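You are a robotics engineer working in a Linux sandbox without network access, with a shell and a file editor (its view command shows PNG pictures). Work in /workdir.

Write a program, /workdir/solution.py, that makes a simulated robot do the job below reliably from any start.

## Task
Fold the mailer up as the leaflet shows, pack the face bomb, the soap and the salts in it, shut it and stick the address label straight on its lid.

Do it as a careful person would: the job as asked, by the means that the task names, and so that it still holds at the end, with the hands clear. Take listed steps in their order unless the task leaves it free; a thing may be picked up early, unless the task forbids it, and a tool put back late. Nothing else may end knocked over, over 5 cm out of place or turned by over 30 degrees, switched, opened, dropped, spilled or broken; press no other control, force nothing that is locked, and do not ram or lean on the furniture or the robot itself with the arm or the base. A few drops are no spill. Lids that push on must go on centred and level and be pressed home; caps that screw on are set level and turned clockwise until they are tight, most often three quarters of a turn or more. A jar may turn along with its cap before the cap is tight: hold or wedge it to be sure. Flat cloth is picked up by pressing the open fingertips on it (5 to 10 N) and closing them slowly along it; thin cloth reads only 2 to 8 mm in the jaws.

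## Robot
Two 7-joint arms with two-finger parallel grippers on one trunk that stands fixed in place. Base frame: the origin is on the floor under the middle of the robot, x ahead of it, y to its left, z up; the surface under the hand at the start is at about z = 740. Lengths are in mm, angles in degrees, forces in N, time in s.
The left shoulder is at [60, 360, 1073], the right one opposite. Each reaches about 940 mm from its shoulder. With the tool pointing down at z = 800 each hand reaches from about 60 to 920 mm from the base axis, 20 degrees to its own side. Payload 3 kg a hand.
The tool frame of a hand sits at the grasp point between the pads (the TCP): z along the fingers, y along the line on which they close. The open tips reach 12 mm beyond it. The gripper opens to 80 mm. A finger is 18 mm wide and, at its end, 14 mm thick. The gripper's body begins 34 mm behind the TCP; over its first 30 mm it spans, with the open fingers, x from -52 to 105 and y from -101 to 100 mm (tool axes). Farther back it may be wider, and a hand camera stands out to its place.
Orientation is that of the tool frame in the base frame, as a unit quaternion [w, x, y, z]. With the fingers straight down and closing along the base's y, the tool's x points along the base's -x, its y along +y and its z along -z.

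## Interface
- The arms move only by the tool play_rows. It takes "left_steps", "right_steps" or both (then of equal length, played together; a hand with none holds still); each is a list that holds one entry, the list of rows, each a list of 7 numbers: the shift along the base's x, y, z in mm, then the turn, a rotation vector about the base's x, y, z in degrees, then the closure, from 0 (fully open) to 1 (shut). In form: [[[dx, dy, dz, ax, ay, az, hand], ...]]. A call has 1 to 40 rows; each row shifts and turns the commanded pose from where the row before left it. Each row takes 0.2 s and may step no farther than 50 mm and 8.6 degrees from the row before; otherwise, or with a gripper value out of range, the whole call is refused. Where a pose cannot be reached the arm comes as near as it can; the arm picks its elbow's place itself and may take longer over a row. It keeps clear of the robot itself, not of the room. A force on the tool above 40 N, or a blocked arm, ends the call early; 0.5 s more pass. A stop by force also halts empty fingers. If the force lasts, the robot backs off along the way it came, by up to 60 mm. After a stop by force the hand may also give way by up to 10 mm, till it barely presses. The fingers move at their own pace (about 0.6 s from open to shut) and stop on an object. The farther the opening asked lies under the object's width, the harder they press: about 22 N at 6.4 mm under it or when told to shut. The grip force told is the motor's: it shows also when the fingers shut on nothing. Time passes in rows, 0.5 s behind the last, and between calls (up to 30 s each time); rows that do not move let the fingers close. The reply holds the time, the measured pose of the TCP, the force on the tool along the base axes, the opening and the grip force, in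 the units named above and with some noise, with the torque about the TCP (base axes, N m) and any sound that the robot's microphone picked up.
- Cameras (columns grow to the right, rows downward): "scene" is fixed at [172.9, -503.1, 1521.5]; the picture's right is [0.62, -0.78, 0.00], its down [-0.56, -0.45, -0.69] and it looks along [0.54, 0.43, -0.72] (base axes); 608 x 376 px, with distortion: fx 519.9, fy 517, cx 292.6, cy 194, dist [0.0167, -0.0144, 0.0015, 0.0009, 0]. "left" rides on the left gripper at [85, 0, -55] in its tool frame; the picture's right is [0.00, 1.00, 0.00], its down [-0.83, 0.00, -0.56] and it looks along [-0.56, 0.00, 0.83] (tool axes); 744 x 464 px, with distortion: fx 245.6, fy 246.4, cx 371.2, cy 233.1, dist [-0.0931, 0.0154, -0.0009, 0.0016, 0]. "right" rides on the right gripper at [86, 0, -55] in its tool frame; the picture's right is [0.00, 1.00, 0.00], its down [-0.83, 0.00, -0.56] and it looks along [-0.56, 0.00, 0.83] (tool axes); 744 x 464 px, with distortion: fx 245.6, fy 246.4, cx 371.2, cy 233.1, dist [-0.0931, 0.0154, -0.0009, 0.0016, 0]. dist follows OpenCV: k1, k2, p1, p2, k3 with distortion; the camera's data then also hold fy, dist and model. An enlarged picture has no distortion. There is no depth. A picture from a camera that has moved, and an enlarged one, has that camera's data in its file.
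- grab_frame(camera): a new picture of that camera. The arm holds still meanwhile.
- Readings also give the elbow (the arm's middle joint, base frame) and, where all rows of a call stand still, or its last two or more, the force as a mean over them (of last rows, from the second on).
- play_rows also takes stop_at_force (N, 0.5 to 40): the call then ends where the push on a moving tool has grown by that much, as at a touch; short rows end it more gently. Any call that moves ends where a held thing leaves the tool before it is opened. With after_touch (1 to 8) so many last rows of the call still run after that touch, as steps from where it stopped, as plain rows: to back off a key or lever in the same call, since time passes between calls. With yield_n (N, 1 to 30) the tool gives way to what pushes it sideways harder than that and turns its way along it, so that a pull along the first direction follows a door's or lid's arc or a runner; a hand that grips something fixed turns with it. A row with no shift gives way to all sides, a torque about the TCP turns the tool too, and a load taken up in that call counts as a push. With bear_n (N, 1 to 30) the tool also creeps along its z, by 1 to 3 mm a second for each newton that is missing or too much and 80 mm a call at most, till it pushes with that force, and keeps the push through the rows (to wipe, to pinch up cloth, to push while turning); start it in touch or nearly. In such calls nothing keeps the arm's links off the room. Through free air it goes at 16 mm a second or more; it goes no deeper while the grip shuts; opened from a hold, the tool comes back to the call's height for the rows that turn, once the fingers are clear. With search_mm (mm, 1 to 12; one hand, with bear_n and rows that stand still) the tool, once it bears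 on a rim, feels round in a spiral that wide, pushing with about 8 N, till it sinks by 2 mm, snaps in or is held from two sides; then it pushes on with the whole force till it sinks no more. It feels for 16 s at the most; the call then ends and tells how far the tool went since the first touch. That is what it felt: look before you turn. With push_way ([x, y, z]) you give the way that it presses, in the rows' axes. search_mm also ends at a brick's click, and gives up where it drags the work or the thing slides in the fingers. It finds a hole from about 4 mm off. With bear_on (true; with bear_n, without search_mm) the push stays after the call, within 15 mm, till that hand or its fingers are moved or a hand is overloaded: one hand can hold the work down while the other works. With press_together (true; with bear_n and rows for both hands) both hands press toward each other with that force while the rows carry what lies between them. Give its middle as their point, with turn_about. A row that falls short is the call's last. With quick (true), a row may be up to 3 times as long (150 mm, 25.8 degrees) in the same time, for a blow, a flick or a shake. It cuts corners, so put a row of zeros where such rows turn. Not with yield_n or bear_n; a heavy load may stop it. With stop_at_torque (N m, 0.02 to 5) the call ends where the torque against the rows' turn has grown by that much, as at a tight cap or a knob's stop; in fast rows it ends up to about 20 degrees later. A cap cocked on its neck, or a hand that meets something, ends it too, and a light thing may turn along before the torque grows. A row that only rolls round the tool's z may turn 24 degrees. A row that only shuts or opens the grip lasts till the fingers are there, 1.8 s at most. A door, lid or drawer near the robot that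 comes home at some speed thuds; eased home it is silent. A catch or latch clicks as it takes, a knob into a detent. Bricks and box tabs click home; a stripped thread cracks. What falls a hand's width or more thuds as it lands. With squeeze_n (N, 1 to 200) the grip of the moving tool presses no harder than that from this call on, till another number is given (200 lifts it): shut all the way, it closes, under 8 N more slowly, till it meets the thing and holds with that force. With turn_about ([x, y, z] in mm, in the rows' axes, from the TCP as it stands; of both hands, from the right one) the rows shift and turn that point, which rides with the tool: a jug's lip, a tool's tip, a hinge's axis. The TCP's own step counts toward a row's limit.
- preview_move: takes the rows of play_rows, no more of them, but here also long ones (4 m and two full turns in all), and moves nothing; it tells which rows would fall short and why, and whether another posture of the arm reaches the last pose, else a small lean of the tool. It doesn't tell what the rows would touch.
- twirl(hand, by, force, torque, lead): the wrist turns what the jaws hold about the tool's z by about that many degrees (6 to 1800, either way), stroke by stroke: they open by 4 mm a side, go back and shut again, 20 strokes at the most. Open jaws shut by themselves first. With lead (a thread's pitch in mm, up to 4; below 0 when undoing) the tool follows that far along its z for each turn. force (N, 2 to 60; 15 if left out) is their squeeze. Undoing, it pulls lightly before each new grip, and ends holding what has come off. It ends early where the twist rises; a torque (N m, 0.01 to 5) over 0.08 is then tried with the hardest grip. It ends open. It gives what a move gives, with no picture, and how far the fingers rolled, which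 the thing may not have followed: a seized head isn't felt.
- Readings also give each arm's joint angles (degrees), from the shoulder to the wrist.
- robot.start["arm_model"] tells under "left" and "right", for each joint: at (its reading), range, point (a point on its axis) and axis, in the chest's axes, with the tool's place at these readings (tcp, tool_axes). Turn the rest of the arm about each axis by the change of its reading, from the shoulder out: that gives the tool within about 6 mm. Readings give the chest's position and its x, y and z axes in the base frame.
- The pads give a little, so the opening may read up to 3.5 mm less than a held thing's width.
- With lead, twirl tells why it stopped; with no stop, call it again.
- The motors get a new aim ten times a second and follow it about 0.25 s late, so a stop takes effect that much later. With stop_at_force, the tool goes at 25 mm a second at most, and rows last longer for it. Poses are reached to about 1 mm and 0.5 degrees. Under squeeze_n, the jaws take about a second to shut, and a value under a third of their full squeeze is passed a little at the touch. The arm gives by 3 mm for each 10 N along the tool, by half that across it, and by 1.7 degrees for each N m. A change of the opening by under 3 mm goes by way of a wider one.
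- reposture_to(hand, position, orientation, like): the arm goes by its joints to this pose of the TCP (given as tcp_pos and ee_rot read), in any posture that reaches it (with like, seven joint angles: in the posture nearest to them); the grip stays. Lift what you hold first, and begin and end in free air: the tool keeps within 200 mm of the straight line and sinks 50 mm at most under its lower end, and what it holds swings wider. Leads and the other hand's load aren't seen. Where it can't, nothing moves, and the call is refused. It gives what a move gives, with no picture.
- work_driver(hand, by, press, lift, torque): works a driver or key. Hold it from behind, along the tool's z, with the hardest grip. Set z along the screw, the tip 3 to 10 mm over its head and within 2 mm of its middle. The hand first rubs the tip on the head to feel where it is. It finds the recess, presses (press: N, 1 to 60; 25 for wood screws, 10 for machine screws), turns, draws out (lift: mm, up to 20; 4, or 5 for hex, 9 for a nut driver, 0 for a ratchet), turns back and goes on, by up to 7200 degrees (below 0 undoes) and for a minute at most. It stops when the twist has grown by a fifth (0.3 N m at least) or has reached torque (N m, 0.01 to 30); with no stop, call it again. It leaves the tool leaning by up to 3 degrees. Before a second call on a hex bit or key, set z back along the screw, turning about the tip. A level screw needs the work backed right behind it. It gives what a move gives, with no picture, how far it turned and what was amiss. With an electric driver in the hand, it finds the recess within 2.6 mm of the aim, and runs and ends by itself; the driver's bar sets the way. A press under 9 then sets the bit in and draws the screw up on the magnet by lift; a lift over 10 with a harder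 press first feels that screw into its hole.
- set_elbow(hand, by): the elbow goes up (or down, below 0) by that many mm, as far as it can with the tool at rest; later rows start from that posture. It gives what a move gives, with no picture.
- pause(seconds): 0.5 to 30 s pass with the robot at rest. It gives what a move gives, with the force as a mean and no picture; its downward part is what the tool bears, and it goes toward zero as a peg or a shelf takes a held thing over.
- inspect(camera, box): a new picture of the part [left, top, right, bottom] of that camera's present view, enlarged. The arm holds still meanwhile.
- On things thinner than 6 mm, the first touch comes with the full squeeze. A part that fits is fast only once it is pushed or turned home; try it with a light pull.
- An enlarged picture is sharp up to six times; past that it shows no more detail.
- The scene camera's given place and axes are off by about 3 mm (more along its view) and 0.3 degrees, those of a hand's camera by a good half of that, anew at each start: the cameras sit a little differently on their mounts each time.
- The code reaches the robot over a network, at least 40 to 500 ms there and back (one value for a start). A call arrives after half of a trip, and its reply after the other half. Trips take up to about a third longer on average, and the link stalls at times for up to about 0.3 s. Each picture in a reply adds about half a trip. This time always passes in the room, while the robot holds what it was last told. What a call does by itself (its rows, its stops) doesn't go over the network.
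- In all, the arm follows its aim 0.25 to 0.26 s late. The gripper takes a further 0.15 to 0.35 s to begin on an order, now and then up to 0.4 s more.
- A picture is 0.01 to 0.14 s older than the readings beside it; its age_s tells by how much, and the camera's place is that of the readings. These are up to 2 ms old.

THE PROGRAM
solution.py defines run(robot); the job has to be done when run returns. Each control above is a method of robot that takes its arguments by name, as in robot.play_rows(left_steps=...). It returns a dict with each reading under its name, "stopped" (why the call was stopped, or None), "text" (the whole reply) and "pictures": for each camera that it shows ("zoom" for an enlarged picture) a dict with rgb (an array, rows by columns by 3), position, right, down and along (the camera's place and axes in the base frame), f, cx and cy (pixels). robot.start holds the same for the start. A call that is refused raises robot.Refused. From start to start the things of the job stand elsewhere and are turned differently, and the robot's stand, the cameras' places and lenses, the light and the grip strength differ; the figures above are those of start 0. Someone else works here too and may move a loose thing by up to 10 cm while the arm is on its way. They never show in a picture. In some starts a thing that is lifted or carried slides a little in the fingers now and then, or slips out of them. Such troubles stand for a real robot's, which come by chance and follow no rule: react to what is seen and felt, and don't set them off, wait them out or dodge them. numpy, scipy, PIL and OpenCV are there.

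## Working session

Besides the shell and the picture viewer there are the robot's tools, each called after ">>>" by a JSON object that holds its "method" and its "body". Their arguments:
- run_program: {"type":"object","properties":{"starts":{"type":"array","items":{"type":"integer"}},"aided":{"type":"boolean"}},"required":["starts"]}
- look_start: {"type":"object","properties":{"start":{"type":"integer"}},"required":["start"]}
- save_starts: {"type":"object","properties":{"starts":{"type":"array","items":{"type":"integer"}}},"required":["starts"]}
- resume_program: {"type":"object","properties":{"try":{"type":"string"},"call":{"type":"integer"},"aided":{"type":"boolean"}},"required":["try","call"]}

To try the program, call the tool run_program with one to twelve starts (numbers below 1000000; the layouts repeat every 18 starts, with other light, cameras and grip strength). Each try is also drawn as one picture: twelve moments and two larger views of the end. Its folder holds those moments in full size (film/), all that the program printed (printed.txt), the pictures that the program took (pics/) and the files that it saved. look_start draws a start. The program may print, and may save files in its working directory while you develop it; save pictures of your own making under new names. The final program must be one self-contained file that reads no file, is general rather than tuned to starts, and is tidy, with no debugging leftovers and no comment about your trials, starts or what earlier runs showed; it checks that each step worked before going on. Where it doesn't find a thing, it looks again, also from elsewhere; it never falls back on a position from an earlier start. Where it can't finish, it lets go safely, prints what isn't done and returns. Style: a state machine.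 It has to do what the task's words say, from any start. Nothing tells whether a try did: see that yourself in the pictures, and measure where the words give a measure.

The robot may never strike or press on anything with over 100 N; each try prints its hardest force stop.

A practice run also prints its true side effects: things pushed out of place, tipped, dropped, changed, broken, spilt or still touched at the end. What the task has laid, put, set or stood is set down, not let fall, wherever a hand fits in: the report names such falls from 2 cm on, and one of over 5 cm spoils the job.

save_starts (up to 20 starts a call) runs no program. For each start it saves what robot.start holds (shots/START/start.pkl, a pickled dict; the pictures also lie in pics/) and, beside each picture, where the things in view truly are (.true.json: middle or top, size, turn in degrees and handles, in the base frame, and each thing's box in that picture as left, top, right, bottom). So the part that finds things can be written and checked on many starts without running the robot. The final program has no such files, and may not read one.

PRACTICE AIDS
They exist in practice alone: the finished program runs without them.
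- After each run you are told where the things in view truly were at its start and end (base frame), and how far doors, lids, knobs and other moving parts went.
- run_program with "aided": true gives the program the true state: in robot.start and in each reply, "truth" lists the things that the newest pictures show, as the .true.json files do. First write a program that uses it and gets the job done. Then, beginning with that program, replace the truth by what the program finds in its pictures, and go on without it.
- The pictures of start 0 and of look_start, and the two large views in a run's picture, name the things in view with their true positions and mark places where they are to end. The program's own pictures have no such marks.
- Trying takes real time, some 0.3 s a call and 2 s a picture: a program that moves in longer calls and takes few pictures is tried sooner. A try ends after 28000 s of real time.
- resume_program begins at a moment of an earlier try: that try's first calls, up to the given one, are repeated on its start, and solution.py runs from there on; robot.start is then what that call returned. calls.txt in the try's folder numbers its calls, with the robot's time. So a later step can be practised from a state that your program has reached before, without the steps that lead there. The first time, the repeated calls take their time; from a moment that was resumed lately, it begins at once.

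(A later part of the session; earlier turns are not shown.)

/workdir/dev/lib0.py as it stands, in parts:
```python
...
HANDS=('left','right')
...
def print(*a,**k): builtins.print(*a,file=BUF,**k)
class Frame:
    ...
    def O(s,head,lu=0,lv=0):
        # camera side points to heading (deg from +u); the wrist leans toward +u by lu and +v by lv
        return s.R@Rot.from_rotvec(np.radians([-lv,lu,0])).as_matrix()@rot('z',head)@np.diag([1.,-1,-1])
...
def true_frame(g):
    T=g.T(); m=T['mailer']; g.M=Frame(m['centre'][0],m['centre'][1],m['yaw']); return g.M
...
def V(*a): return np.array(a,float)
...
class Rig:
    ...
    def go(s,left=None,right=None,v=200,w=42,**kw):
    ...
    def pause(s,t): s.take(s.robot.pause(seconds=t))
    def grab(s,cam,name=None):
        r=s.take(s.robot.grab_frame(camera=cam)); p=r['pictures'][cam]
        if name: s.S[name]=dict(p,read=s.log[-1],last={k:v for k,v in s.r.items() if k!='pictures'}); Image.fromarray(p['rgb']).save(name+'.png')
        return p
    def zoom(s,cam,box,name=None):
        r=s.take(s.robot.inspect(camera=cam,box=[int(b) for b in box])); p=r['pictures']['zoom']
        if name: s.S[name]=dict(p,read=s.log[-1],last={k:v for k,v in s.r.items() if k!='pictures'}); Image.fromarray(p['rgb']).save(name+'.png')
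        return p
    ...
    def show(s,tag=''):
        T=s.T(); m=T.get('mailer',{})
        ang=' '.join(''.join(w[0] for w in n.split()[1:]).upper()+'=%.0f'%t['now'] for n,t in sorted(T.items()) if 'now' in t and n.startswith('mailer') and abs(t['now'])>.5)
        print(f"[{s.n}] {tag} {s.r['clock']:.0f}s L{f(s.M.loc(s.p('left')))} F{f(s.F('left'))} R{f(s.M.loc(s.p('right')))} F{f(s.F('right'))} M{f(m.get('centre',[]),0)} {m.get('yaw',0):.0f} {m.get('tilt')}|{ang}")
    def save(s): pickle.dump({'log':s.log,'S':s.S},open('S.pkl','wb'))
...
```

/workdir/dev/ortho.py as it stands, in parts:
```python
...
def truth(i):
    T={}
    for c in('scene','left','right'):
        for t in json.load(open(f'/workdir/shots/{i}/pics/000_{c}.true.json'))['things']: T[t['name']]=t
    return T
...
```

```bash
cd /workdir
cat > dev/e6.py <<'E'
W=(None,None,None,3)
def main(g):
    M=true_frame(g)
    D=32
    def at(phi,w,dz,wc=None,n=None):
        R=M.O(0,0,phi); t=np.radians(phi); e=V(np.cos(t),np.sin(t)); z=V(np.sin(t),-np.cos(t))
        P=V(-D,3.3+dz)+(w/2+14)*e-12.2*z
        return (M.P(25,-54-P[0],P[1]),R,w if wc is None else wc)+(() if n is None else (n,))
    def sh(t): g.show(t); print('      w',g.r['right_width'],g.r['right_finger_force'],g.r['right_torque'])
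    g.go(right=[at(-.7,80,80),at(-.7,80,5)]); g.grab('right')
    g.go(right=[at(-.7,80,-8,n=7),W]); sh('press')
    g.go(right=[at(-.7,76,-8,72,n=2),W]); sh('touch')
    g.go(right=[at(6,76,-8,72,n=2),at(12,75,-8,72,n=2)]); sh('12')
    g.go(right=[at(18,73,-8,68,n=2),at(24,71,-8,68,n=2)]); sh('24')
    g.go(right=[at(30,66,-8,64,n=2)]); sh('30')
    for ws in ((60,55,50,45,40),(35,30,25,20),(16,),(12,),(8,)):
        g.go(right=[at(30,w,-8,n=2) for w in ws]); sh('w')
    g.zoom('scene',[250,150,400,280],'s')
    g.pause(10); sh('hold')
    g.go(right=[at(30,w,-6,n=1) for w in (15,20,25,30,35,40,45,50,55,60)]); sh('open')
    g.go(right=[at(25,80,5),at(15,80,80)]); sh('off')
E
dev/mk lib0.py e6.py
```

```text
(no output)
```

>>> {"method": "run_program", "body": {"starts": [2], "aided": true}}

```text
start 2: the program ran to its end; ended at 18 s after 10 calls; force stops 1, the hardest at 40 N; side effects: order box is still touched; picture: runs/020_start2/film.png
truly, at the start (base frame, mm): mailer middle [587.0, -70.0, 741.0], turned -89.0 degrees; face bomb middle [751.0, 298.0, 756.0], turned 121.0 degrees; mailer inside top [591.0, -70.0, 743.0], turned -89.0 degrees; soap middle [749.0, 213.0, 754.0], turned 179.0 degrees; salts middle [747.0, 128.0, 755.0], turned 179.0 degrees; address label middle [622.0, -423.0, 815.0], turned -57.0 degrees; label feeder middle [658.0, -400.0, 777.0], turned -57.0 degrees; mailer right inner wall middle [592.0, -262.0, 741.0], turned to 0.0 degrees (shut 90.0, open 0.0); mailer right wall top middle [591.0, -230.0, 741.0], turned to 0.0 degrees (shut 90.0, open 0.0); mailer right outer wall middle [590.0, -198.0, 741.0], turned to -0.0 degrees (shut 90.0, open 0.0); mailer left inner wall middle [582.0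, 121.0, 741.0], turned to 0.0 degrees (shut 90.0, open 0.0); mailer right front ear middle [509.0, -191.0, 741.0], turned to -0.0 degrees (shut 90.0, open 0.0); mailer left wall top middle [583.0, 89.0, 741.0], turned to 0.0 degrees (shut 90.0, open 0.0); mailer right back ear middle [672.0, -187.0, 741.0], turned to 0.0 degrees (shut 90.0, open 0.0); mailer left outer wall middle [584.0, 57.0, 741.0], turned to -0.0 degrees (shut 90.0, open 0.0); mailer left front ear middle [502.0, 46.0, 741.0], turned to -0.0 degrees (shut 90.0, open 0.0)
truly, at the end (base frame, mm): mailer middle [593.0, -70.0, 741.0], turned -89.0 degrees; face bomb middle [751.0, 298.0, 756.0], turned 121.0 degrees; mailer inside top [597.0, -70.0, 743.0], turned -89.0 degrees; soap middle [749.0, 213.0, 754.0], turned 179.0 degrees; salts middle [747.0, 128.0, 755.0], turned 179.0 degrees; address label middle [622.0, -423.0, 815.0], turned -57.0 degrees; mailer front wall middle [510.0, -72.0, 742.0], turned to 0.6 degrees (shut 90.0, open 0.0); mailer right front ear middle [514.0, -191.0, 742.0], turned to 0.2 degrees (shut 90.0, open 0.0); mailer right outer wall middle [596.0, -197.0, 742.0], turned to 0.6 degrees (shut 90.0, open 0.0); mailer back wall middle [676.0, -68.0, 742.0], turned to 0.0 degrees (shut 90.0, open 0.0); mailer right wall top middle [597.0, -230.0, 742.0], turned to -0.0 degrees (shut 90.0, open 0.0); mailer left front ear middle [508.0, 47.0, 742.0], turned to 0.0 degrees (shut 90.0, open 0.0); mailer right back ear middle [677.0, -186.0, 742.0], turned to 0.2 degrees (shut 90.0, open 0.0); mailer left outer wall middle [589.0, 58.0, 742.0], turned to 0.1 degrees (shut 90.0, open 0.0); mailer right inner wall middle [598.0, -261.0, 742.0], turned to -0.0 degrees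 (shut 90.0, open 0.0); mailer left back ear middle [671.0, 51.0, 742.0], turned to 0.1 degrees (shut 90.0, open 0.0)
truly, parts that move: mailer right inner wall turns from 90 (shut) to 0 (open) degrees: 0 at the start, 0 to 0 on the way, -0 at the end; mailer right wall top turns from 90 (shut) to 0 (open) degrees: 0 at the start, 0 to 0 on the way, -0 at the end; mailer right outer wall turns from 90 (shut) to 0 (open) degrees: -0 at the start, -0 to 0.6 on the way, 0.6 at the end; mailer left inner wall turns from 90 (shut) to 0 (open) degrees: 0 at the start, 0 to 0 on the way, 0 at the end; mailer right front ear turns from 90 (shut) to 0 (open) degrees: -0 at the start, -0 to 0.2 on the way, 0.2 at the end; mailer left wall top turns from 90 (shut) to 0 (open) degrees: 0 at the start, 0 to 0 on the way, -0 at the end; mailer right back ear turns from 90 (shut) to 0 (open) degrees: 0 at the start, 0 to 0.2 on the way, 0.2 at the end; mailer left outer wall turns from 90 (shut) to 0 (open) degrees: -0 at the start, -0 to 0.2 on the way, 0.1 at the end
```

```bash
cd /workdir && ./last
```

```text
/workdir/runs/020_start2
[3] press 6s L(-267.4,-37.3,289.9) F(-0.1,0.0,-0.0) R(24.3,-75.2,13.8) F(-4.1,-2.5,15.7) M(587,-70,741) -89 0|
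      w 79.4 0.0 [-0.03, -0.37, -0.06]
[4] touch 8s L(-267.4,-37.3,290.0) F(0.2,-0.4,-0.2) R(23.9,-74.6,13.8) F(-6.5,-0.9,16.7) M(588,-70,741) -89 0|
      w 72.8 4.9 [0.0, -0.53, -0.07]
[5] 12 9s L(-267.4,-37.3,289.9) F(-0.1,0.2,0.2) R(24.1,-69.5,22.9) F(-3.2,-1.0,13.4) M(589,-70,741) -89 0|FW=1
      w 70.8 0.0 [-0.02, -0.57, 0.01]
[6] 24 11s L(-267.4,-37.3,289.9) F(0.6,-0.2,0.5) R(23.7,-61.2,31.4) F(-4.5,0.0,14.0) M(590,-70,741) -89 0|FW=1
      w 66.7 0.1 [-0.03, -0.43, -0.02]
[7] 30 12s L(-267.2,-37.2,289.9) F(-0.3,0.8,-0.1) R(24.3,-56.1,34.5) F(-4.2,-0.1,12.2) M(590,-70,741) -89 0|FW=1
      w 62.5 0.0 [0.04, -0.28, -0.01]
[8] w 15s L(-267.1,-37.4,290.0) F(0.2,0.5,0.0) R(24.2,-45.8,28.5) F(-5.8,-1.4,16.4) M(591,-70,741) -89 0|FW=1
      w 37.9 0.0 [-0.03, -0.22, 0.02]
[9] w 17s L(-267.3,-37.3,289.9) F(-0.1,-0.2,-0.2) R(24.3,-36.4,23.8) F(-5.6,0.3,14.0) M(592,-70,741) -89 0|FW=1
      w 18.5 0.1 [-0.01, -0.12, 0.02]
   STOP 10 stopped in row 2 (right hand): the force on the tool passed its limit at 40 N (the readings are from after the stop); the commanded pose is now the measured one
[10] ABORT 18s L(-267.1,-37.0,289.7) F(-0.3,-1.2,0.5) R(24.6,-35.0,24.2) F(0.0,0.4,2.7) M(593,-70,741) -89 0|FW=1 ROW=1
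```

```bash
cd /workdir
cat > dev/geo.py <<'E'
"""local geometry: blank panels, hand SDF, clearance, drawing"""
import numpy as np, cv2
from scipy.spatial.transform import Rotation as Rot
def V(*a): return np.array(a,float)
def rot(ax,deg):
    a={'x':(1,0,0),'y':(0,1,0),'z':(0,0,1)}[ax] if isinstance(ax,str) else ax
    a=np.array(a,float); return Rot.from_rotvec(a/np.linalg.norm(a)*np.radians(deg)).as_matrix()
def rect(u0,u1,v0,v1): return [(u0,v0),(u1,v0),(u1,v1),(u0,v1)]
PAN={'base':(None,None,0,rect(-98.2,98.2,-54,54)),
 'front':('base',(0,-1),54,rect(-95,95,-112,-54)),'back':('base',(0,1),54,rect(-95,95,54,112)),
 'lid':('back',(0,1),112,rect(-87,87,112,216.5)),
 'flap':('lid',(0,1),216.5,[(-82.5,216.5),(82.5,216.5),(82.5,248),(77,262),(62.5,268),(-62.5,268),(-77,262),(-82.5,248)])}
for s,n in((1,'R'),(-1,'L')):
    m=lambda P,t=1:[(s*u,t*v) for u,v in P]
    ear=[(95,57),(141,57),(145,61),(144.5,94),(119,108),(95,110)]
    PAN['fe'+n]=('front',(s,0),95,m(ear,-1)); PAN['be'+n]=('back',(s,0),95,m(ear))
    PAN['wing'+n]=('lid',(s,0),87,m([(87,115),(95,116),(103,119),(111,125),(120,134),(129,147),(136,159),(136,193),(87,210)]))
    PAN['out'+n]=('base',(s,0),98.2,m(rect(98.2,156.2,-55.5,55.5)))
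    PAN['top'+n]=('out'+n,(s,0),156.2,m(rect(156.2,163,-51.5,51.5)))
    PAN['in'+n]=('top'+n,(s,0),163,m(rect(163,219,-48.3,48.3)))
def places(A):
    T={}
    for n,(p,d,h,_) in PAN.items():
        if p is None: T[n]=(np.eye(3),V(0,0,1.5)); continue
        R=rot((d[1],-d[0],0),A.get(n,0)); c=V(d[0]*h,d[1]*h,0); Rp,tp=T[p]
        T[n]=(Rp@R,tp+Rp@(c-R@c))
    return T
def _samp(P,st=3):
    P=np.array(P,'f'); g=[(u,v) for u in np.arange(P[:,0].min(),P[:,0].max(),st) for v in np.arange(P[:,1].min(),P[:,1].max(),st) if cv2.pointPolygonTest(P,(float(u),float(v)),False)>0]
    for a,b in zip(P,np.roll(P,-1,0)): g+=list(np.linspace(a,b,int(np.linalg.norm(a-b)/1.5)+2))
    return np.c_[np.array(g),np.zeros(len(g))]
SAMP={n:_samp(p[3]) for n,p in PAN.items()}
def cloud(A): return {n:SAMP[n]@R.T+t for n,(R,t) in places(A).items()}
from scipy.spatial import ConvexHull
import itertools,functools
def box(x,y,z): return list(itertools.product(x,y,z))
def cyl(r,z): return [(r*np.cos(t),r*np.sin(t),k) for t in np.arange(12)*np.pi/6 for k in z]
@functools.lru_cache(None)
def parts(w):
    P={'body':box((-20,20),(-101,101),(-34,))+box((-24,24),(-101,101),(-45,-90))+box((-31,31),(-40,40),(-64,-105)),
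       'bbox':box((-52,-30),(-17,17),(-45,-80)),
       'cam':[(x,y,z) for y in(-13,13) for x,z in((99,-49),(113,-69),(92,-83),(78,-63))],
       'brk':box((30,92),(-12,12),(-66,-84)),'l7':cyl(45,(-105,-160)),'l6':cyl(55,(-160,-270))}
    for s in(1,-1): P['f%+d'%s]=[(x,s*(w/2+y),z) for x in(-8.7,8.7) for y,z in((0,12.2),(14,12.2),(26,-23),(26,-34),(0,-34))]
    return {k:(np.array(p,float),np.unique(ConvexHull(p).equations.round(5),axis=0)) for k,p in P.items()}
def orient(head,pitch=0,roll=0): return rot('z',head)@rot('y',pitch)@rot('x',-roll)@np.diag([1.,-1,-1])
def pose(u,v,z,head,pitch=0,roll=0,w=0,at=(0,0,12.2)):
    R=orient(head,pitch,roll); return V(u,v,z)-R@V(*at),R,w
def sd(H,pts):
    q=(pts-H[0])@H[1]; return {k:(q@E[:,:3].T+E[:,3]).max(1).min() for k,(_,E) in parts(round(H[2])).items()}
def hpts(H):
    out=[]
    for P,_ in parts(round(H[2])).values():
        i,j=np.triu_indices(len(P),1); out+=[P[i]*t+P[j]*(1-t) for t in np.linspace(0,1,9)]
    return np.vstack(out)@H[1].T+H[0]
def near(H,A,lim=8,other=None):
    out=[]
    for n,c in cloud(A).items(): out+=[(d-1.5,k,n) for k,d in sd(H,c).items() if d-1.5<lim]
    for k,(P,_) in parts(round(H[2])).items():
        z=(P@H[1].T+H[0])[:,2].min()
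        if z<lim: out.append((z,k,'table'))
    if other is not None: out+=[(d,k,'OTHER') for k,d in sd(H,hpts(other)).items() if d<lim+10]
    return ' '.join('%s/%s=%.0f'%(k,n,d) for d,k,n in sorted(out))
def draw(A,Hs,views=((0,0),(90,0),(0,90)),sc=.9,size=400):
    ims=[]
    for az,el in views:
        R=rot('x',el-90)@rot('z',-az); im=np.full((size,size,3),255,np.uint8)
        px=lambda P:(((P-V(0,0,80))@R.T)[:,:2]*V(sc,-sc)+size/2).astype(np.int32)
        for n,(Rn,t) in places(A).items(): cv2.polylines(im,[px(np.c_[PAN[n][3],np.zeros(len(PAN[n][3]))]@Rn.T+t)],True,(120,60,230))
        for H,c in zip(Hs,itertools.cycle([(200,0,0),(0,140,0),(0,0,0)])):
            for P,_ in parts(round(H[2])).values(): cv2.polylines(im,[cv2.convexHull(px(P@H[1].T+H[0]))],True,c)
        ims.append(im)
    return np.hstack(ims)
E
python3 - <<'E'
import sys; sys.path.insert(0,'/workdir/dev')
from ortho import *
for i in range(18):
    T=truth(i); print(i,*[ (n[:6],[int(x) for x in T[n]['centre'][:2]],int(T[n]['yaw'])) for n in('mailer','soap','label feeder') if n in T])
S=pickle.load(open('/workdir/shots/2/start.pkl','rb')); print(S['arm_model']['right'])
E
```

```text
0 ('mailer', [547, -43], -97) ('soap', [755, 209], 94)
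1 ('mailer', [658, 89], 139) ('soap', [617, 403], -96) ('label ', [659, -203], -73)
2 ('mailer', [587, -70], -89) ('soap', [749, 213], 179) ('label ', [658, -400], -57)
3 ('mailer', [588, -59], -57) ('soap', [586, 345], 157)
4 ('mailer', [578, -73], -105) ('soap', [781, 278], 92)
5 ('mailer', [599, -133], -102) ('soap', [667, 227], 101)
6 ('mailer', [495, -125], -81) ('soap', [516, 202], -90) ('label ', [671, -511], -119)
7 ('mailer', [611, -170], -7) ('soap', [564, 238], 79) ('label ', [556, -395], -63)
8 ('mailer', [567, 38], -93) ('soap', [490, 389], -147)
9 ('mailer', [499, 41], -56) ('soap', [496, 374], 18)
10 ('mailer', [537, -73], -106) ('soap', [631, 293], 98) ('label ', [612, -318], -57)
11 ('mailer', [700, 146], 109) ('soap', [498, 439], -168) ('label ', [668, -296], -86)
12 ('mailer', [636, -55], -176) ('soap', [547, 247], -172) ('label ', [695, -404], -110)
13 ('mailer', [521, -144], -61) ('soap', [503, 248], -17) ('label ', [575, -475], -55)
14 ('mailer', [690, -65], 91) ('soap', [594, 296], 29) ('label ', [675, -445], -115)
15 ('mailer', [611, 29], 151) ('soap', [507, 329], -105)
16 ('mailer', [684, 9], 92) ('soap', [725, 290], 81) ('label ', [666, -365], -111)
17 ('mailer', [548, -18], -97) ('soap', [556, 278], -81)
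{'at': [4.24, -1.05, 1.1, 128.86, 0.02, 52.19, 5.31], 'range': [[-164.0, 164.0], [-99.0, 99.0], [-164.0, 164.0], [6.0, 174.0], [-164.0, 164.0], [-33.0, 179.0], [-209.0, 119.0]], 'point': [[60.0, -360.0, 0.0], [60.0, -360.0, 0.0], [54.2, -360.4, 315.9], [136.3, -352.7, 317.5], [488.8, -319.8, 147.2], [488.8, -319.8, 147.2], [576.4, -311.7, 40.3]], 'axis': [[0.0, 0.0, 1.0], [-0.074, 0.9973, 0.0], [-0.0183, -0.0014, 0.9998], [-0.0931, 0.9957, -0.0004], [0.7867, 0.0734, -0.613], [-0.0929, 0.9957, 0.0], [0.0001, 0.0, -1.0]], 'slides': [False, False, False, False, False, False, False], 'tcp': [576.4, -311.7, -59.7], 'tool_axes': [[-1.0, -0.0004, -0.0001], [-0.0004, 1.0, 0.0], [0.0001, 0.0, -1.0]]}
```

```bash
cd /workdir && cat > dev/lib1.py <<'E'
import numpy as np, json, pickle, cv2, io, builtins
from collections import namedtuple
from PIL import Image
from scipy.spatial.transform import Rotation as Rot
np.set_printoptions(precision=1,suppress=True,linewidth=170)
L,R='left','right'; HANDS=(L,R); TABLE=740.
BUF=io.StringIO()
def print(*a,**k): builtins.print(*a,file=BUF,**k)
def V(*a): return np.array(a,float)
def sin(a): return np.sin(np.radians(a))
def cos(a): return np.cos(np.radians(a))
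def rot(ax,deg):
    a={'x':(1,0,0),'y':(0,1,0),'z':(0,0,1)}[ax] if isinstance(ax,str) else ax
    a=np.array(a,float); return Rot.from_rotvec(a/np.linalg.norm(a)*np.radians(deg)).as_matrix()
def q2R(q): return Rot.from_quat([q[1],q[2],q[3],q[0]]).as_matrix()
def R2q(R):
    q=Rot.from_matrix(R).as_quat(); return [float(q[3]),float(q[0]),float(q[1]),float(q[2])]
class Pose(namedtuple('Pose','p R w')):
    def by(s,*d): return Pose(s.p+np.ravel(d),s.R,s.w)
    def up(s,z): return s.by(0,0,z)
    def grip(s,w): return Pose(s.p,s.R,w)
TIP=(0,0,12.2); TOE=(8.7,0,12.2); HEEL=(-8.7,0,12.2)
class Frame:
    def __init__(s,x,y,yaw,z=TABLE,side=1):
        s.c=V(x,y,z); s.yaw=yaw; s.R=rot('z',yaw); s.side=side
    def mirror(s,side): return Frame(*s.c[:2],s.yaw,s.c[2],side)
    def P(s,u,v,z): return s.c+s.R@V(s.side*u,v,z)
    def __call__(s,u,v,z,head=-90,pitch=0,roll=0,w=0,at=TIP):
        if s.side<0: head,roll,at=180-head,-roll,V(1,-1,1)*at
        R=s.R@rot('z',head)@rot('y',pitch)@rot('x',-roll)@np.diag([1.,-1,-1])
        return Pose(s.P(u,v,z)-R@V(*at),R,w)
    def loc(s,p): return s.R.T@(np.array(p)-s.c)
class Abort(Exception): pass
RESUME=None
def f(a,d=1): return '('+','.join('%.*f'%(d,x) for x in a)+')'
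SHORT={'front wall':'F','back wall':'B','lid':'lid','tuck flap':'flap'}
for k,n in(('left','L'),('right','R')):
    for a,b in(('front ear','fe'),('back ear','be'),('lid wing','wg'),('outer wall','o'),('wall top','t'),('inner wall','i')): SHORT[k+' '+a]=b+n
class Rig:
    M=Frame(0,0,0,0)
    strict=True
    def __init__(s,robot):
        s.robot=robot; s.r=robot.start; s.log=[]; s.S={}; s.n=0; s.state={}
        if RESUME:
            s.n=RESUME['n']; s.aim={h:Pose(np.array(c[0]),np.array(c[1]),c[2]) for h,c in RESUME['cmd'].items()}; s.state=RESUME['state']; s.M=Frame(*s.state['M'])
        else: s.aim={h:s.at(h) for h in HANDS}
    def at(s,h): return Pose(V(*s.r[h+'_tcp_pos']),q2R(s.r[h+'_ee_rot']),s.r[h+'_width'])
    def F(s,h): return V(*s.r.get(h+'_mean force',s.r[h+'_force']))
    def stamp(s):
        if s.log: s.log[-1].update(n=s.n,cmd={h:[c[0].tolist(),c[1].tolist(),float(c[2])] for h,c in s.aim.items()},state=dict(s.state,M=[float(s.M.c[0]),float(s.M.c[1]),float(s.M.yaw)]))
    def sync(s,h): s.aim[h]=s.at(h).grip(s.aim[h].w); s.stamp()
    def take(s,r):
        s.n+=1
        if 'left_tcp_pos' in r: s.r=r
        elif 'truth' in r: s.r['truth']=r['truth']
        s.log.append({k:v for k,v in r.items() if k!='pictures'}); s.stamp()
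        if r.get('stopped'): print('   STOP',s.n,r['stopped'][:100])
        for l in r['text'].split('\n'):
            k=l.split(':')[0]
            if not any(k.endswith(e) for e in ('clock','tcp_pos','ee_rot','_force','_torque','_width','joint angles','_elbow','z of','position','axes','pictures','its own','mean force','so far')) and l!='taken' and not l.startswith('stopped'): print('   >',s.n,l[:200])
        return r
    def rows(s,h,way,v,w):
        a=s.aim[h]; out=[]
        for b in way:
            if not isinstance(b,Pose): v=b; continue
            rv=np.degrees(Rot.from_matrix(b.R@a.R.T).as_rotvec())
            n=max(1,int(np.ceil(max(np.linalg.norm(b.p-a.p)/(v*.2),np.linalg.norm(rv)/(w*.2)))))
            out+=[[*map(float,(b.p-a.p)/n),*map(float,rv/n),float(np.clip(1-b.w/80,0,1))]]*n; a=b
        s.aim[h]=a; return out
    def go(s,h,*way,**kw): return s.both({h:way},**kw)
    def both(s,ways,v=240,w=42,rest=0,**kw):
        rows={h:s.rows(h,way,v,w) for h,way in ways.items()}
        n=max(map(len,rows.values()))+rest
        for h in rows: rows[h]+=[[0,0,0,0,0,0,rows[h][-1][6]]]*(n-len(rows[h]))
        for i in range(0,n,40):
            r=s.take(s.robot.play_rows(**{h+'_steps':[rows[h][i:i+40]] for h in rows},**kw))
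            if r['stopped']:
                for h in HANDS: s.sync(h)
                if 'stop_at_force' not in kw and s.strict: raise Abort()
                return False
            short=[h for h in rows if h+' hand out of reach' in r['text']]
            if short:
                for h in short: s.sync(h)
                if s.strict: raise Abort()
                return False
        return True
    def press(s,h,pose,force):
        s.go(h,pose.up(4),10,pose.up(-4),rest=2)
        for _ in range(2):
            F=s.F(h); s.go(h,s.aim[h].by(F[0]/5,F[1]/5,(F[2]-force)/2.5),v=10,rest=2)
    def pause(s,t): s.take(s.robot.pause(seconds=t))
    def keep(s,p,name):
        if name: s.S[name]=dict(p,read=s.log[-1],last={k:v for k,v in s.r.items() if k!='pictures'}); Image.fromarray(p['rgb']).save(name+'.png')
        return p
    def grab(s,cam,name=None): return s.keep(s.take(s.robot.grab_frame(camera=cam))['pictures'][cam],name)
    def zoom(s,cam,box,name=None): return s.keep(s.take(s.robot.inspect(camera=cam,box=[int(b) for b in box]))['pictures']['zoom'],name)
    def T(s): return {t['name']:t for t in s.r.get('truth',[])}
    def ang(s,n): return s.T().get('mailer '+n,{}).get('now',np.nan)
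    def frame(s):
        T=s.T(); m=T['mailer']; s.M=Frame(m['centre'][0],m['centre'][1],m['yaw']); s.stamp(); return s.M
    def show(s,tag='',hs=HANDS):
        T=s.T(); m=T.get('mailer')
        ang=' '.join(SHORT[n[7:]]+'=%.0f'%t['now'] for n,t in sorted(T.items()) if 'now' in t and n.startswith('mailer') and abs(t['now'])>1.5)
        if isinstance(hs,str): hs=[hs]
        hand=' '.join(h[0].upper()+f(s.M.loc(s.at(h).p+s.at(h).R@TIP),0)+f(s.M.R.T@s.F(h))+('w%.0f/%.0f'%(s.r[h+'_width'],s.r[h+'_finger_force']) if s.r[h+'_width']>.8 else '') for h in hs)
        box=f"M{f(s.M.loc(m['centre']),0)}{m['yaw']-s.M.yaw:.0f}/{m.get('tilt')}" if m else ''
        print(f"[{s.n}] {tag} {hand} {box} {ang}")
def run(robot):
    g=Rig(robot)
    try: main(g)
    except Abort: g.show('ABORT')
    finally:
        pickle.dump({'log':g.log,'S':g.S},open('S.pkl','wb')); open('out.txt','w').write(BUF.getvalue())
E
cat > dev/f1.py <<'E'
def front_wall(g):
    M=g.frame(); U=28
    hold=M(-15,0,3.3,pitch=-45,w=70,at=HEEL)
    g.both({L:[hold.up(150),hold.up(10)],R:[M(60,-150,200)]})
    g.press(L,hold,26); g.grab(R); g.show('hold',L)
    def at(a,r,drop=0,pitch=0): return M(U,-54-r*cos(a)-1.5*sin(a),1.5+r*sin(a)-1.5*cos(a)-drop,pitch=pitch,at=HEEL)
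    for pre in (8,8,9):
        M=g.frame()
        g.go(R,at(0,63,-50),at(0,63,-4),8,at(0,63,.2),10,at(0,58-pre,.2),rest=2); g.show('in')
        g.go(R,*[at(a,58-np.interp(a,[25,55],[pre,2])) for a in range(5,56,5)],v=20,rest=2); g.show('a55')
        if g.ang('front wall')>30: break
        g.go(R,at(30,85))
    else: raise Abort()
    g.go(R,*[at(a,58,(a-55)/3.5) for a in(65,75,85)],*[at(a,49,0,(a-85)*.45) for a in range(95,146,10)],20,at(152,51,0,27),v=60,rest=2); g.show('over')
    g.pause(20); g.show('held')
    g.go(R,*[at(a,52,0,25) for a in (130,110,90,70)],M(U,-110,110),v=80); g.show('free')
    g.go(L,20,hold.up(6),240,hold.up(80))
def side_hold(g,h,side):
    M=g.frame().mirror(side); hold=M(192,0,3.3,head=0,pitch=15,w=66,at=TOE)
    g.go(h,hold.up(100),hold.up(10)); g.press(h,hold,26); g.show('hold',h)
def back_wall(g):
    M=g.frame(); U=20
    def at(a,r,drop=0,pitch=0): return M(U,54+r*cos(a)+1.5*sin(a),1.5+r*sin(a)-1.5*cos(a)-drop,pitch=pitch,at=TOE)
    g.go(R,M(U,100,200)); g.grab(R)
    for pre in (4,5):
        g.go(R,at(0,219,-50),at(0,219,-4),8,at(0,219,.2),10,at(0,214-pre,.2),rest=2); g.show('in')
        g.go(R,*[at(a,214-pre-min(a,20)/12) for a in range(3,31,3)],v=50,rest=2); g.show('a30')
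        if g.ang('back wall')>10: break
    else: raise Abort()
    g.go(R,*[at(a,np.interp(a,[50,90],[209,198])) for a in range(40,91,10)],v=120); g.show('a90')
    g.go(R,*[at(a,198,0,(90-a)) for a in (100,110,120)],v=120); g.show('a120')
    g.go(R,at(118,120,0,-40),v=80); g.show('slide')
    g.go(R,at(118,49,0,-42),v=80); g.show('slid')
    g.go(R,at(130,49,0,-40),at(140,49,0,-35),20,at(152,51,0,-30),v=50,rest=2); g.show('over')
    g.pause(20); g.show('held')
    g.go(R,*[at(a,50,0,-52) for a in (130,110,90,70)],M(U,130,50,pitch=-50),v=60); g.show('free')
    g.grab(L,'l'); g.grab('scene','s'); g.show()
E
cat > dev/m.py <<'E'
def main(g):
    front_wall(g); side_hold(g,L,-1); back_wall(g)
E
dev/mk lib1.py f1.py m.py
```

```text
(no output)
```

>>> {"method": "run_program", "body": {"starts": [6], "aided": true}}

```text
start 6: the program ran to its end; ended at 11 s after 6 calls; force stops 1, the hardest at 40 N; side effects: order box is still touched; picture: runs/021_start6/film.png
truly, at the start (base frame, mm): mailer middle [495.0, -125.0, 741.0], turned -81.0 degrees; face bomb middle [431.0, 201.0, 756.0], turned -147.0 degrees; mailer inside top [499.0, -125.0, 743.0], turned -81.0 degrees; soap middle [516.0, 202.0, 754.0], turned -90.0 degrees; salts middle [601.0, 203.0, 755.0], turned -89.0 degrees; address label middle [633.0, -490.0, 815.0], turned -119.0 degrees; order pan middle [516.0, 202.0, 745.0], turned -89.0 degrees; mailer right back ear middle [593.0, -230.0, 741.0], turned to 0.0 degrees (shut 90.0, open 0.0); mailer right wall top middle [519.0, -283.0, 741.0], turned to 0.0 degrees (shut 90.0, open 0.0); mailer right inner wall middle [524.0, -315.0, 741.0], turned to 0.0 degrees (shut 90.0, open 0.0); mailer right lid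 wing middle [674.0, -207.0, 741.0], turned to 0.0 degrees (shut 90.0, open 0.0); mailer right outer wall middle [514.0, -251.0, 741.0], turned to -0.0 degrees (shut 90.0, open 0.0); mailer back wall middle [577.0, -113.0, 741.0], turned to -0.0 degrees (shut 90.0, open 0.0); mailer right front ear middle [432.0, -255.0, 741.0], turned to -0.0 degrees (shut 90.0, open 0.0); mailer lid middle [657.0, -100.0, 741.0], turned to -0.0 degrees (shut 90.0, open 0.0); label feeder middle [671.0, -511.0, 777.0], turned -119.0 degrees
truly, at the end (base frame, mm): mailer middle [496.0, -125.0, 741.0], turned -81.0 degrees; face bomb middle [431.0, 201.0, 756.0], turned -147.0 degrees; mailer inside top [499.0, -125.0, 743.0], turned -81.0 degrees; soap middle [516.0, 202.0, 754.0], turned -90.0 degrees; salts middle [601.0, 203.0, 755.0], turned -89.0 degrees; address label middle [633.0, -490.0, 815.0], turned -119.0 degrees; mailer front wall middle [414.0, -138.0, 742.0], turned to 0.1 degrees (shut 90.0, open 0.0); mailer back wall middle [578.0, -113.0, 741.0], turned to 0.0 degrees (shut 90.0, open 0.0); mailer right front ear middle [433.0, -255.0, 742.0], turned to 0.0 degrees (shut 90.0, open 0.0); mailer left outer wall middle [476.0, 1.0, 742.0], turned to 0.3 degrees (shut 90.0, open 0.0); mailer left back ear middle [558.0, 4.0, 741.0], turned to 0.0 degrees (shut 90.0, open 0.0); mailer left front ear middle [397.0, -21.0, 742.0], turned to 0.0 degrees (shut 90.0, open 0.0); mailer right outer wall middle [515.0, -252.0, 742.0], turned to 0.0 degrees (shut 90.0, open 0.0); mailer left wall top middle [471.0, 33.0, 742.0], turned to -0.0 degrees (shut 90.0, open 0.0); mailer right back ear middle [594.0, -230.0, 742.0], turned to 0.0 degrees (shut 90.0, open 0.0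); mailer lid middle [658.0, -101.0, 741.0], turned to -0.0 degrees (shut 90.0, open 0.0)
truly, parts that move: mailer right back ear turns from 90 (shut) to 0 (open) degrees: 0 at the start, 0 to 0 on the way, 0 at the end; mailer right wall top turns from 90 (shut) to 0 (open) degrees: 0 at the start, 0 to 0 on the way, 0 at the end; mailer right inner wall turns from 90 (shut) to 0 (open) degrees: 0 at the start, 0 to 0 on the way, 0 at the end; mailer right lid wing turns from 90 (shut) to 0 (open) degrees: 0 at the start, 0 to 0 on the way, 0 at the end; mailer right outer wall turns from 90 (shut) to 0 (open) degrees: -0 at the start, -0 to -0 on the way, 0 at the end; mailer back wall turns from 90 (shut) to 0 (open) degrees: -0 at the start, -0 to -0 on the way, 0 at the end; mailer right front ear turns from 90 (shut) to 0 (open) degrees: -0 at the start, -0 to -0 on the way, 0 at the end; mailer lid turns from 90 (shut) to 0 (open) degrees: -0 at the start, -0 to -0 on the way, -0 at the end
```

```bash
cd /workdir && ./last
```

```text
/workdir/runs/021_start6
[5] hold L(-14,-6,9)(-1.7,-2.1,24.0)w70/0 M(0,1,1)0/0 
   STOP 6 stopped in row 12 (right hand): the force on the tool passed its limit at 40 N (the readings are fro
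[6] ABORT L(-14,-6,9)(-0.9,1.3,2.6)w70/0 R(27,-122,0)(-0.8,-0.1,0.2)w8/3 M(0,0,1)0/0 
```

```bash
cd /workdir && python3 - <<'E'
import pickle
S=pickle.load(open('runs/021_start6/S.pkl','rb'))['log']
for e in S: print(e['n'],e.get('clock'),e.get('right_width'),e.get('right_finger_force'),e.get('right_tcp_pos'),e.get('left_tcp_pos'),e.get('left_force'))
print(S[-1]['text'][:600])
E
cat runs/021_start6/calls.txt | cut -c1-200; grep -h -B2 -A1 STOP runs/015*/out.txt runs/016*/out.txt | cut -c1-200
```

```text
1 2.9 0.0 30.1 [355.7, -207.5, 950.3] [494.5, -110.9, 767.3] [0.5, -0.2, 0.3]
2 4.9 0.0 30.0 [355.5, -207.5, 950.4] [495.4, -110.3, 758.0] [-2.5, 2.8, 9.4]
3 6.6 0.0 31.0 [355.2, -207.4, 950.6] [495.7, -110.6, 757.7] [-6.0, 3.9, 25.0]
4 7.8 0.0 30.7 [355.2, -207.5, 950.5] [495.7, -110.6, 757.7] [-1.7, 0.6, 24.2]
5 None None None None None None
6 10.8 8.0 3.0 [380.1, -171.2, 752.4] [496.3, -110.3, 758.0] [1.1, 1.1, 2.6]
clock: 10.8
left_tcp_pos: [496.3, -110.3, 758.0]
left_ee_rot: [-0.381, -0.072, 0.921, -0.03]
left_force: [1.1, 1.1, 2.6]
left_torque: [0.03, 0.0, -0.05]
left_width: 70.1
left_finger_force: 0.2
left_joint angles: [26.4, 63.8, 17.4, 69.5, 16.3, 80.5, 40.2]
left_elbow: [332.7, 196.2, 1139.2]
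right_tcp_pos: [380.1, -171.2, 752.4]
right_ee_rot: [-0.002, -0.077, 0.997, 0.0]
right_force: [-0.2, 0.8, 0.2]
right_torque: [0.03, 0.03, 0.01]
right_width: 8.0
right_finger_force: 3.0
right_joint angles: [22.9, 20.7, 3.0, 156.8, -19.5, 2.9, 36.3]
right_elbow: [226.7, -283.4, 1340.2]
right joints allow a turn
1 2.9 s play_rows
2 4.9 s play_rows
3 6.6 s play_rows
4 7.8 s play_rows
5 7.8 s grab_frame
6 10.8 s play_rows
[1] above 4s L(29.9,-128.9,101.3) F(0.8,0.9,-0.4) R(0.1,-21.5,22.6) F(0.1,1.0,-0.2) M(636,-55,741) -176 0|
[3] press 6s L(30.9,-128.7,102.0) F(-0.7,0.0,0.2) R(-0.6,-21.1,17.6) F(-6.1,-1.2,22.5) M(636,-55,741) -176 0|
   STOP 4 stopped in row 11 (right hand): the force on the tool passed its limit at 40 N (the readings are from after the stop); the commanded pose is now the measured one
[4] ABORT 9s L(29.7,-120.5,12.4) F(-0.3,-0.2,0.5) R(-1.7,-20.6,18.0) F(0.2,-2.3,3.2) M(637,-57,741) -176 0|
--
[1] above 4s L(29.8,-129.4,101.2) F(0.8,0.9,-0.4) R(0.1,-21.5,22.4) F(0.1,1.0,-0.1) M(636,-55,741) -176 0|
[3] press 6s L(30.4,-129.3,101.6) F(-0.8,-0.7,1.2) R(0.0,-21.4,17.4) F(-5.5,0.3,18.5) M(636,-55,741) -176 0|
   STOP 4 stopped in row 8 (left hand): the force on the tool passed its limit at 40 N (the readings are from after the stop); the commanded pose is now the measured one
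[4] ABORT 9s L(29.4,-123.2,12.2) F(-0.7,0.1,0.9) R(-0.2,-21.0,17.8) F(0.5,-0.3,2.0) M(636,-55,741) -176 0|
```

```bash
cd /workdir
python3 - <<'E'
s=open('/workdir/dev/f1.py').read()
s=s.replace("at(0,63,-50),at(0,63,-4),8,at(0,63,.2),10,at(0,58-pre,.2)","at(0,62,-50),at(0,62,-6),20,at(0,62,-2.5),4,at(0,62,-.3),at(0,58-pre,0)")
s=s.replace("at(0,219,-50),at(0,219,-4),8,at(0,219,.2),10,at(0,214-pre,.2)","at(0,218,-50),at(0,218,-6),20,at(0,218,-2.5),4,at(0,218,-.3),at(0,214-pre,-.3)")
open('/workdir/dev/f1.py','w').write(s)
s=open('/workdir/dev/lib1.py').read()
s=s.replace("'so far')","'so far','a turn')")
open('/workdir/dev/lib1.py','w').write(s)
E
dev/mk lib1.py f1.py m.py
```

```text
(no output)
```

>>> {"method": "run_program", "body": {"starts": [6], "aided": true}}

```text
start 6: the program ran to its end; ended at 37 s after 12 calls; force stops 1, the hardest at 40 N; side effects: order box is still touched; picture: runs/022_start6/film.png
truly, at the start (base frame, mm): mailer middle [495.0, -125.0, 741.0], turned -81.0 degrees; face bomb middle [431.0, 201.0, 756.0], turned -147.0 degrees; mailer inside top [499.0, -125.0, 743.0], turned -81.0 degrees; soap middle [516.0, 202.0, 754.0], turned -90.0 degrees; salts middle [601.0, 203.0, 755.0], turned -89.0 degrees; address label middle [633.0, -490.0, 815.0], turned -119.0 degrees; order pan middle [516.0, 202.0, 745.0], turned -89.0 degrees; mailer right back ear middle [593.0, -230.0, 741.0], turned to 0.0 degrees (shut 90.0, open 0.0); mailer right wall top middle [519.0, -283.0, 741.0], turned to 0.0 degrees (shut 90.0, open 0.0); mailer right inner wall middle [524.0, -315.0, 741.0], turned to 0.0 degrees (shut 90.0, open 0.0); mailer right lid wing middle [674.0, -207.0, 741.0], turned to 0.0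 degrees (shut 90.0, open 0.0); mailer right outer wall middle [514.0, -251.0, 741.0], turned to -0.0 degrees (shut 90.0, open 0.0); mailer back wall middle [577.0, -113.0, 741.0], turned to -0.0 degrees (shut 90.0, open 0.0); mailer right front ear middle [432.0, -255.0, 741.0], turned to -0.0 degrees (shut 90.0, open 0.0); mailer lid middle [657.0, -100.0, 741.0], turned to -0.0 degrees (shut 90.0, open 0.0); label feeder middle [671.0, -511.0, 777.0], turned -119.0 degrees
truly, at the end (base frame, mm): mailer middle [505.0, -123.0, 741.0], turned -79.0 degrees; face bomb middle [431.0, 201.0, 756.0], turned -147.0 degrees; mailer inside top [509.0, -123.0, 743.0], turned -79.0 degrees; soap middle [516.0, 202.0, 754.0], turned -90.0 degrees; salts middle [601.0, 203.0, 755.0], turned -89.0 degrees; address label middle [633.0, -490.0, 815.0], turned -119.0 degrees; mailer front wall middle [423.0, -139.0, 742.0], turned to 0.5 degrees (shut 90.0, open 0.0); mailer back wall middle [586.0, -108.0, 742.0], turned to 0.0 degrees (shut 90.0, open 0.0); mailer right front ear middle [447.0, -255.0, 742.0], turned to 0.2 degrees (shut 90.0, open 0.0); mailer left outer wall middle [480.0, 2.0, 742.0], turned to 0.6 degrees (shut 90.0, open 0.0); mailer left front ear middle [402.0, -22.0, 742.0], turned to 0.0 degrees (shut 90.0, open 0.0); mailer left back ear middle [562.0, 8.0, 742.0], turned to 0.0 degrees (shut 90.0, open 0.0); mailer right outer wall middle [529.0, -249.0, 742.0], turned to 0.2 degrees (shut 90.0, open 0.0); mailer left wall top middle [474.0, 34.0, 742.0], turned to -0.1 degrees (shut 90.0, open 0.0); mailer right back ear middle [607.0, -224.0, 742.0], turned to 0.0 degrees (shut 90.0, open 0.0); mailer lid middle [666.0, -92.0, 742.0], turned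 to -0.0 degrees (shut 90.0, open 0.0)
truly, parts that move: mailer right back ear turns from 90 (shut) to 0 (open) degrees: 0 at the start, 0 to 0 on the way, 0 at the end; mailer right wall top turns from 90 (shut) to 0 (open) degrees: 0 at the start, 0 to 0 on the way, 0 at the end; mailer right inner wall turns from 90 (shut) to 0 (open) degrees: 0 at the start, 0 to 0 on the way, 0 at the end; mailer right lid wing turns from 90 (shut) to 0 (open) degrees: 0 at the start, 0 to 0 on the way, 0 at the end; mailer right outer wall turns from 90 (shut) to 0 (open) degrees: -0 at the start, -0 to 0.2 on the way, 0.2 at the end; mailer back wall turns from 90 (shut) to 0 (open) degrees: -0 at the start, -0 to -0 on the way, 0 at the end; mailer right front ear turns from 90 (shut) to 0 (open) degrees: -0 at the start, -0 to 0.2 on the way, 0.2 at the end; mailer lid turns from 90 (shut) to 0 (open) degrees: -0 at the start, -0 to -0 on the way, -0 at the end
```

```bash
cd /workdir && ./last
```

```text
/workdir/runs/022_start6
[5] hold L(-14,-6,9)(-2.1,-2.4,24.1)w70/0 M(1,1,1)0/0 
[6] in L(-15,-4,9)(0.9,1.6,22.6)w70/0 R(28,-118,0)(1.4,-10.5,2.1) M(-1,2,1)0/0 
[7] a55 L(-15,-4,9)(0.8,2.5,22.3)w70/0 R(29,-98,47)(0.0,0.3,-0.2) M(-1,3,1)1/0 
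[9] in L(-15,-6,9)(1.2,3.7,21.9)w70/0 R(29,-120,1)(1.1,-12.6,4.4) M(0,0,1)0/0 
[10] a55 L(-15,-5,9)(0.5,4.6,21.6)w70/0 R(28,-98,47)(0.1,0.2,0.1) M(0,2,1)0/0 
   STOP 12 stopped in row 25 (left hand): the force on the tool passed its limit at 40 N (the readings are from
[12] ABORT L(-15,-5,9)(1.4,25.5,76.0)w70/0 R(30,-118,1)(2.6,-25.6,17.1) M(-1,4,1)1/0 
```

```bash
cd /workdir && cat > dev/f1.py <<'E'
def lift_far_edge(g,hinge,top,name):
    U=0; r0=268-hinge
    def at(a,r,drop=0,pitch=0): return M(U,hinge+r*cos(a)+1.5*sin(a),1.5+r*sin(a)-1.5*cos(a)-drop,pitch=pitch,at=TOE)
    for pre in (2,3,4):
        M=g.frame()
        g.go(R,at(0,r0+4,-50),at(0,r0+4,-6),20,at(0,r0+4,-2.5),4,at(0,r0+4,0),rest=2); g.show('down',R)
        g.go(R,4,at(0,r0-pre,0),rest=2); g.show('in')
        g.go(R,*[at(a,r0-pre-a/20) for a in (2,4,6)],v=40); g.show('a6')
        g.go(R,*[at(a,r0-pre-min(a,20)**2/200) for a in range(9,top+1,3)],v=80); g.show('top')
        if g.ang(name)>10: return at
    raise Abort()
def front_wall(g):
    M=g.frame()
    hold=M(0,-62,3.3,pitch=25,w=70,at=TOE)
    g.both({L:[hold.up(150),hold.up(10)],R:[M(120,100,250),M(20,240,120)]})
    g.press(L,hold,16); g.grab(L); g.show('hold',L)
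    at=lift_far_edge(g,-54,54,'front wall')
    g.grab('scene','s'); g.grab(L,'l')
    g.go(R,*[at(a,318) for a in range(50,4,-5)],v=100); g.show('down')
    g.go(R,at(4,340)); g.go(L,20,hold.up(6),hold.up(40)); g.grab(L); g.show('free')
E
cat > dev/m.py <<'E'
def main(g):
    front_wall(g)
E
dev/mk lib1.py f1.py m.py
```

```text
(no output)
```

>>> {"method": "run_program", "body": {"starts": [6], "aided": true}}

```text
start 6: the program ran to its end; ended at 53 s after 17 calls; force stops 0; side effects: order box front is still touched; picture: runs/023_start6/film.png
truly, at the start (base frame, mm): mailer middle [495.0, -125.0, 741.0], turned -81.0 degrees; face bomb middle [431.0, 201.0, 756.0], turned -147.0 degrees; mailer inside top [499.0, -125.0, 743.0], turned -81.0 degrees; soap middle [516.0, 202.0, 754.0], turned -90.0 degrees; salts middle [601.0, 203.0, 755.0], turned -89.0 degrees; address label middle [633.0, -490.0, 815.0], turned -119.0 degrees; order pan middle [516.0, 202.0, 745.0], turned -89.0 degrees; mailer right back ear middle [593.0, -230.0, 741.0], turned to 0.0 degrees (shut 90.0, open 0.0); mailer right wall top middle [519.0, -283.0, 741.0], turned to 0.0 degrees (shut 90.0, open 0.0); mailer right inner wall middle [524.0, -315.0, 741.0], turned to 0.0 degrees (shut 90.0, open 0.0); mailer right lid wing middle [674.0, -207.0, 741.0], turned to 0.0 degrees (shut 90.0, open 0.0); mailer right outer wall middle [514.0, -251.0, 741.0], turned to -0.0 degrees (shut 90.0, open 0.0); mailer back wall middle [577.0, -113.0, 741.0], turned to -0.0 degrees (shut 90.0, open 0.0); mailer right front ear middle [432.0, -255.0, 741.0], turned to -0.0 degrees (shut 90.0, open 0.0); mailer lid middle [657.0, -100.0, 741.0], turned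 to -0.0 degrees (shut 90.0, open 0.0); label feeder middle [671.0, -511.0, 777.0], turned -119.0 degrees
truly, at the end (base frame, mm): mailer middle [493.0, -127.0, 742.0], turned -81.0 degrees; face bomb middle [431.0, 201.0, 756.0], turned -147.0 degrees; mailer inside top [497.0, -126.0, 743.0], turned -81.0 degrees; soap middle [516.0, 202.0, 754.0], turned -90.0 degrees; salts middle [601.0, 203.0, 755.0], turned -89.0 degrees; address label middle [633.0, -490.0, 815.0], turned -119.0 degrees; mailer front wall middle [411.0, -139.0, 741.0], turned to 0.1 degrees (shut 90.0, open 0.0); mailer right front ear middle [430.0, -256.0, 742.0], turned to 0.1 degrees (shut 90.0, open 0.0); mailer left front ear middle [395.0, -22.0, 742.0], turned to 0.1 degrees (shut 90.0, open 0.0); mailer right outer wall middle [512.0, -253.0, 742.0], turned to 0.4 degrees (shut 90.0, open 0.0); mailer left outer wall middle [474.0, -1.0, 742.0], turned to 0.4 degrees (shut 90.0, open 0.0); mailer back wall middle [575.0, -115.0, 742.0], turned to -0.1 degrees (shut 90.0, open 0.0); mailer right wall top middle [517.0, -285.0, 742.0], turned to -0.0 degrees (shut 90.0, open 0.0); mailer left wall top middle [469.0, 31.0, 742.0], turned to -0.0 degrees (shut 90.0, open 0.0); mailer right back ear middle [591.0, -232.0, 742.0], turned to 0.0 degrees (shut 90.0, open 0.0); mailer left back ear middle [556.0, 2.0, 742.0], turned to 0.1 degrees (shut 90.0, open 0.0)
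truly, parts that move: mailer right back ear turns from 90 (shut) to 0 (open) degrees: 0 at the start, 0 to 0 on the way, 0 at the end; mailer right wall top turns from 90 (shut) to 0 (open) degrees: 0 at the start, 0 to 0 on the way, -0 at the end; mailer right inner wall turns from 90 (shut) to 0 (open) degrees: 0 at the start, 0 to 0 on the way, 0 at the end; mailer right lid wing turns from 90 (shut) to 0 (open) degrees: 0 at the start, 0 to 0.4 on the way, 0.4 at the end; mailer right outer wall turns from 90 (shut) to 0 (open) degrees: -0 at the start, -0 to 0.6 on the way, 0.4 at the end; mailer back wall turns from 90 (shut) to 0 (open) degrees: -0 at the start, -0.6 to 4.7 on the way, -0.1 at the end; mailer right front ear turns from 90 (shut) to 0 (open) degrees: -0 at the start, -0 to 0.1 on the way, 0.1 at the end; mailer lid turns from 90 (shut) to 0 (open) degrees: -0 at the start, -0.1 to 6.3 on the way, 6.3 at the end
```

```bash
cd /workdir && ./last
```

```text
/workdir/runs/023_start6
[5] hold L(1,-54,7)(0.2,1.2,16.5)w70/0 M(1,-0,1)0/0 
[6] down R(-0,280,0)(-0.1,-0.2,-0.3) M(0,0,1)0/0 
[7] in L(-0,-54,7)(-1.1,0.0,16.8)w70/0 R(0,277,2)(0.5,6.0,-0.2) M(0,0,2)0/0 
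[8] a6 L(-0,-54,7)(-1.4,-1.5,16.2)w70/0 R(-0,274,35)(0.1,4.9,-0.4) M(-0,-1,3)0/1 B=4 lid=4
[9] top L(-0,-54,7)(-1.6,-2.7,17.2)w70/0 R(-1,143,259)(0.1,0.5,0.5) M(-0,-1,2)0/0 
[10] down R(-0,281,1)(0.1,-0.2,0.0) M(0,0,2)0/0 
[11] in L(0,-54,6)(-1.6,-3.1,16.9)w70/0 R(0,277,3)(0.0,9.7,0.2) M(1,-0,2)0/0 
[12] a6 L(0,-54,6)(-1.2,-2.9,17.5)w70/0 R(-0,274,36)(-0.2,5.4,0.5) M(1,-1,2)0/1 B=4 lid=5
[13] top L(0,-54,6)(-0.3,-2.4,16.3)w70/0 R(-0,142,258)(-0.4,-0.0,-0.1) M(1,-0,2)0/0 
[14] down R(-1,280,1)(0.0,0.1,-0.3) M(0,0,2)0/0 
[15] in L(-0,-55,6)(-1.3,-4.0,16.7)w70/0 R(-1,276,2)(0.5,10.2,-0.4) M(-0,-1,2)0/0 
[16] a6 L(-0,-55,7)(-1.8,-4.8,18.1)w70/0 R(0,273,37)(-0.4,7.5,1.5) M(-0,-1,2)0/0 B=5 lid=6
[17] top L(-0,-55,7)(-1.5,-3.5,16.7)w70/0 R(0,142,257)(0.1,-0.0,-0.6) M(-0,-1,2)0/0 
[17] ABORT L(-0,-55,7)(-1.5,-3.5,16.7)w70/0 R(0,142,257)(0.1,-0.0,-0.6) M(-0,-1,2)0/0 
```

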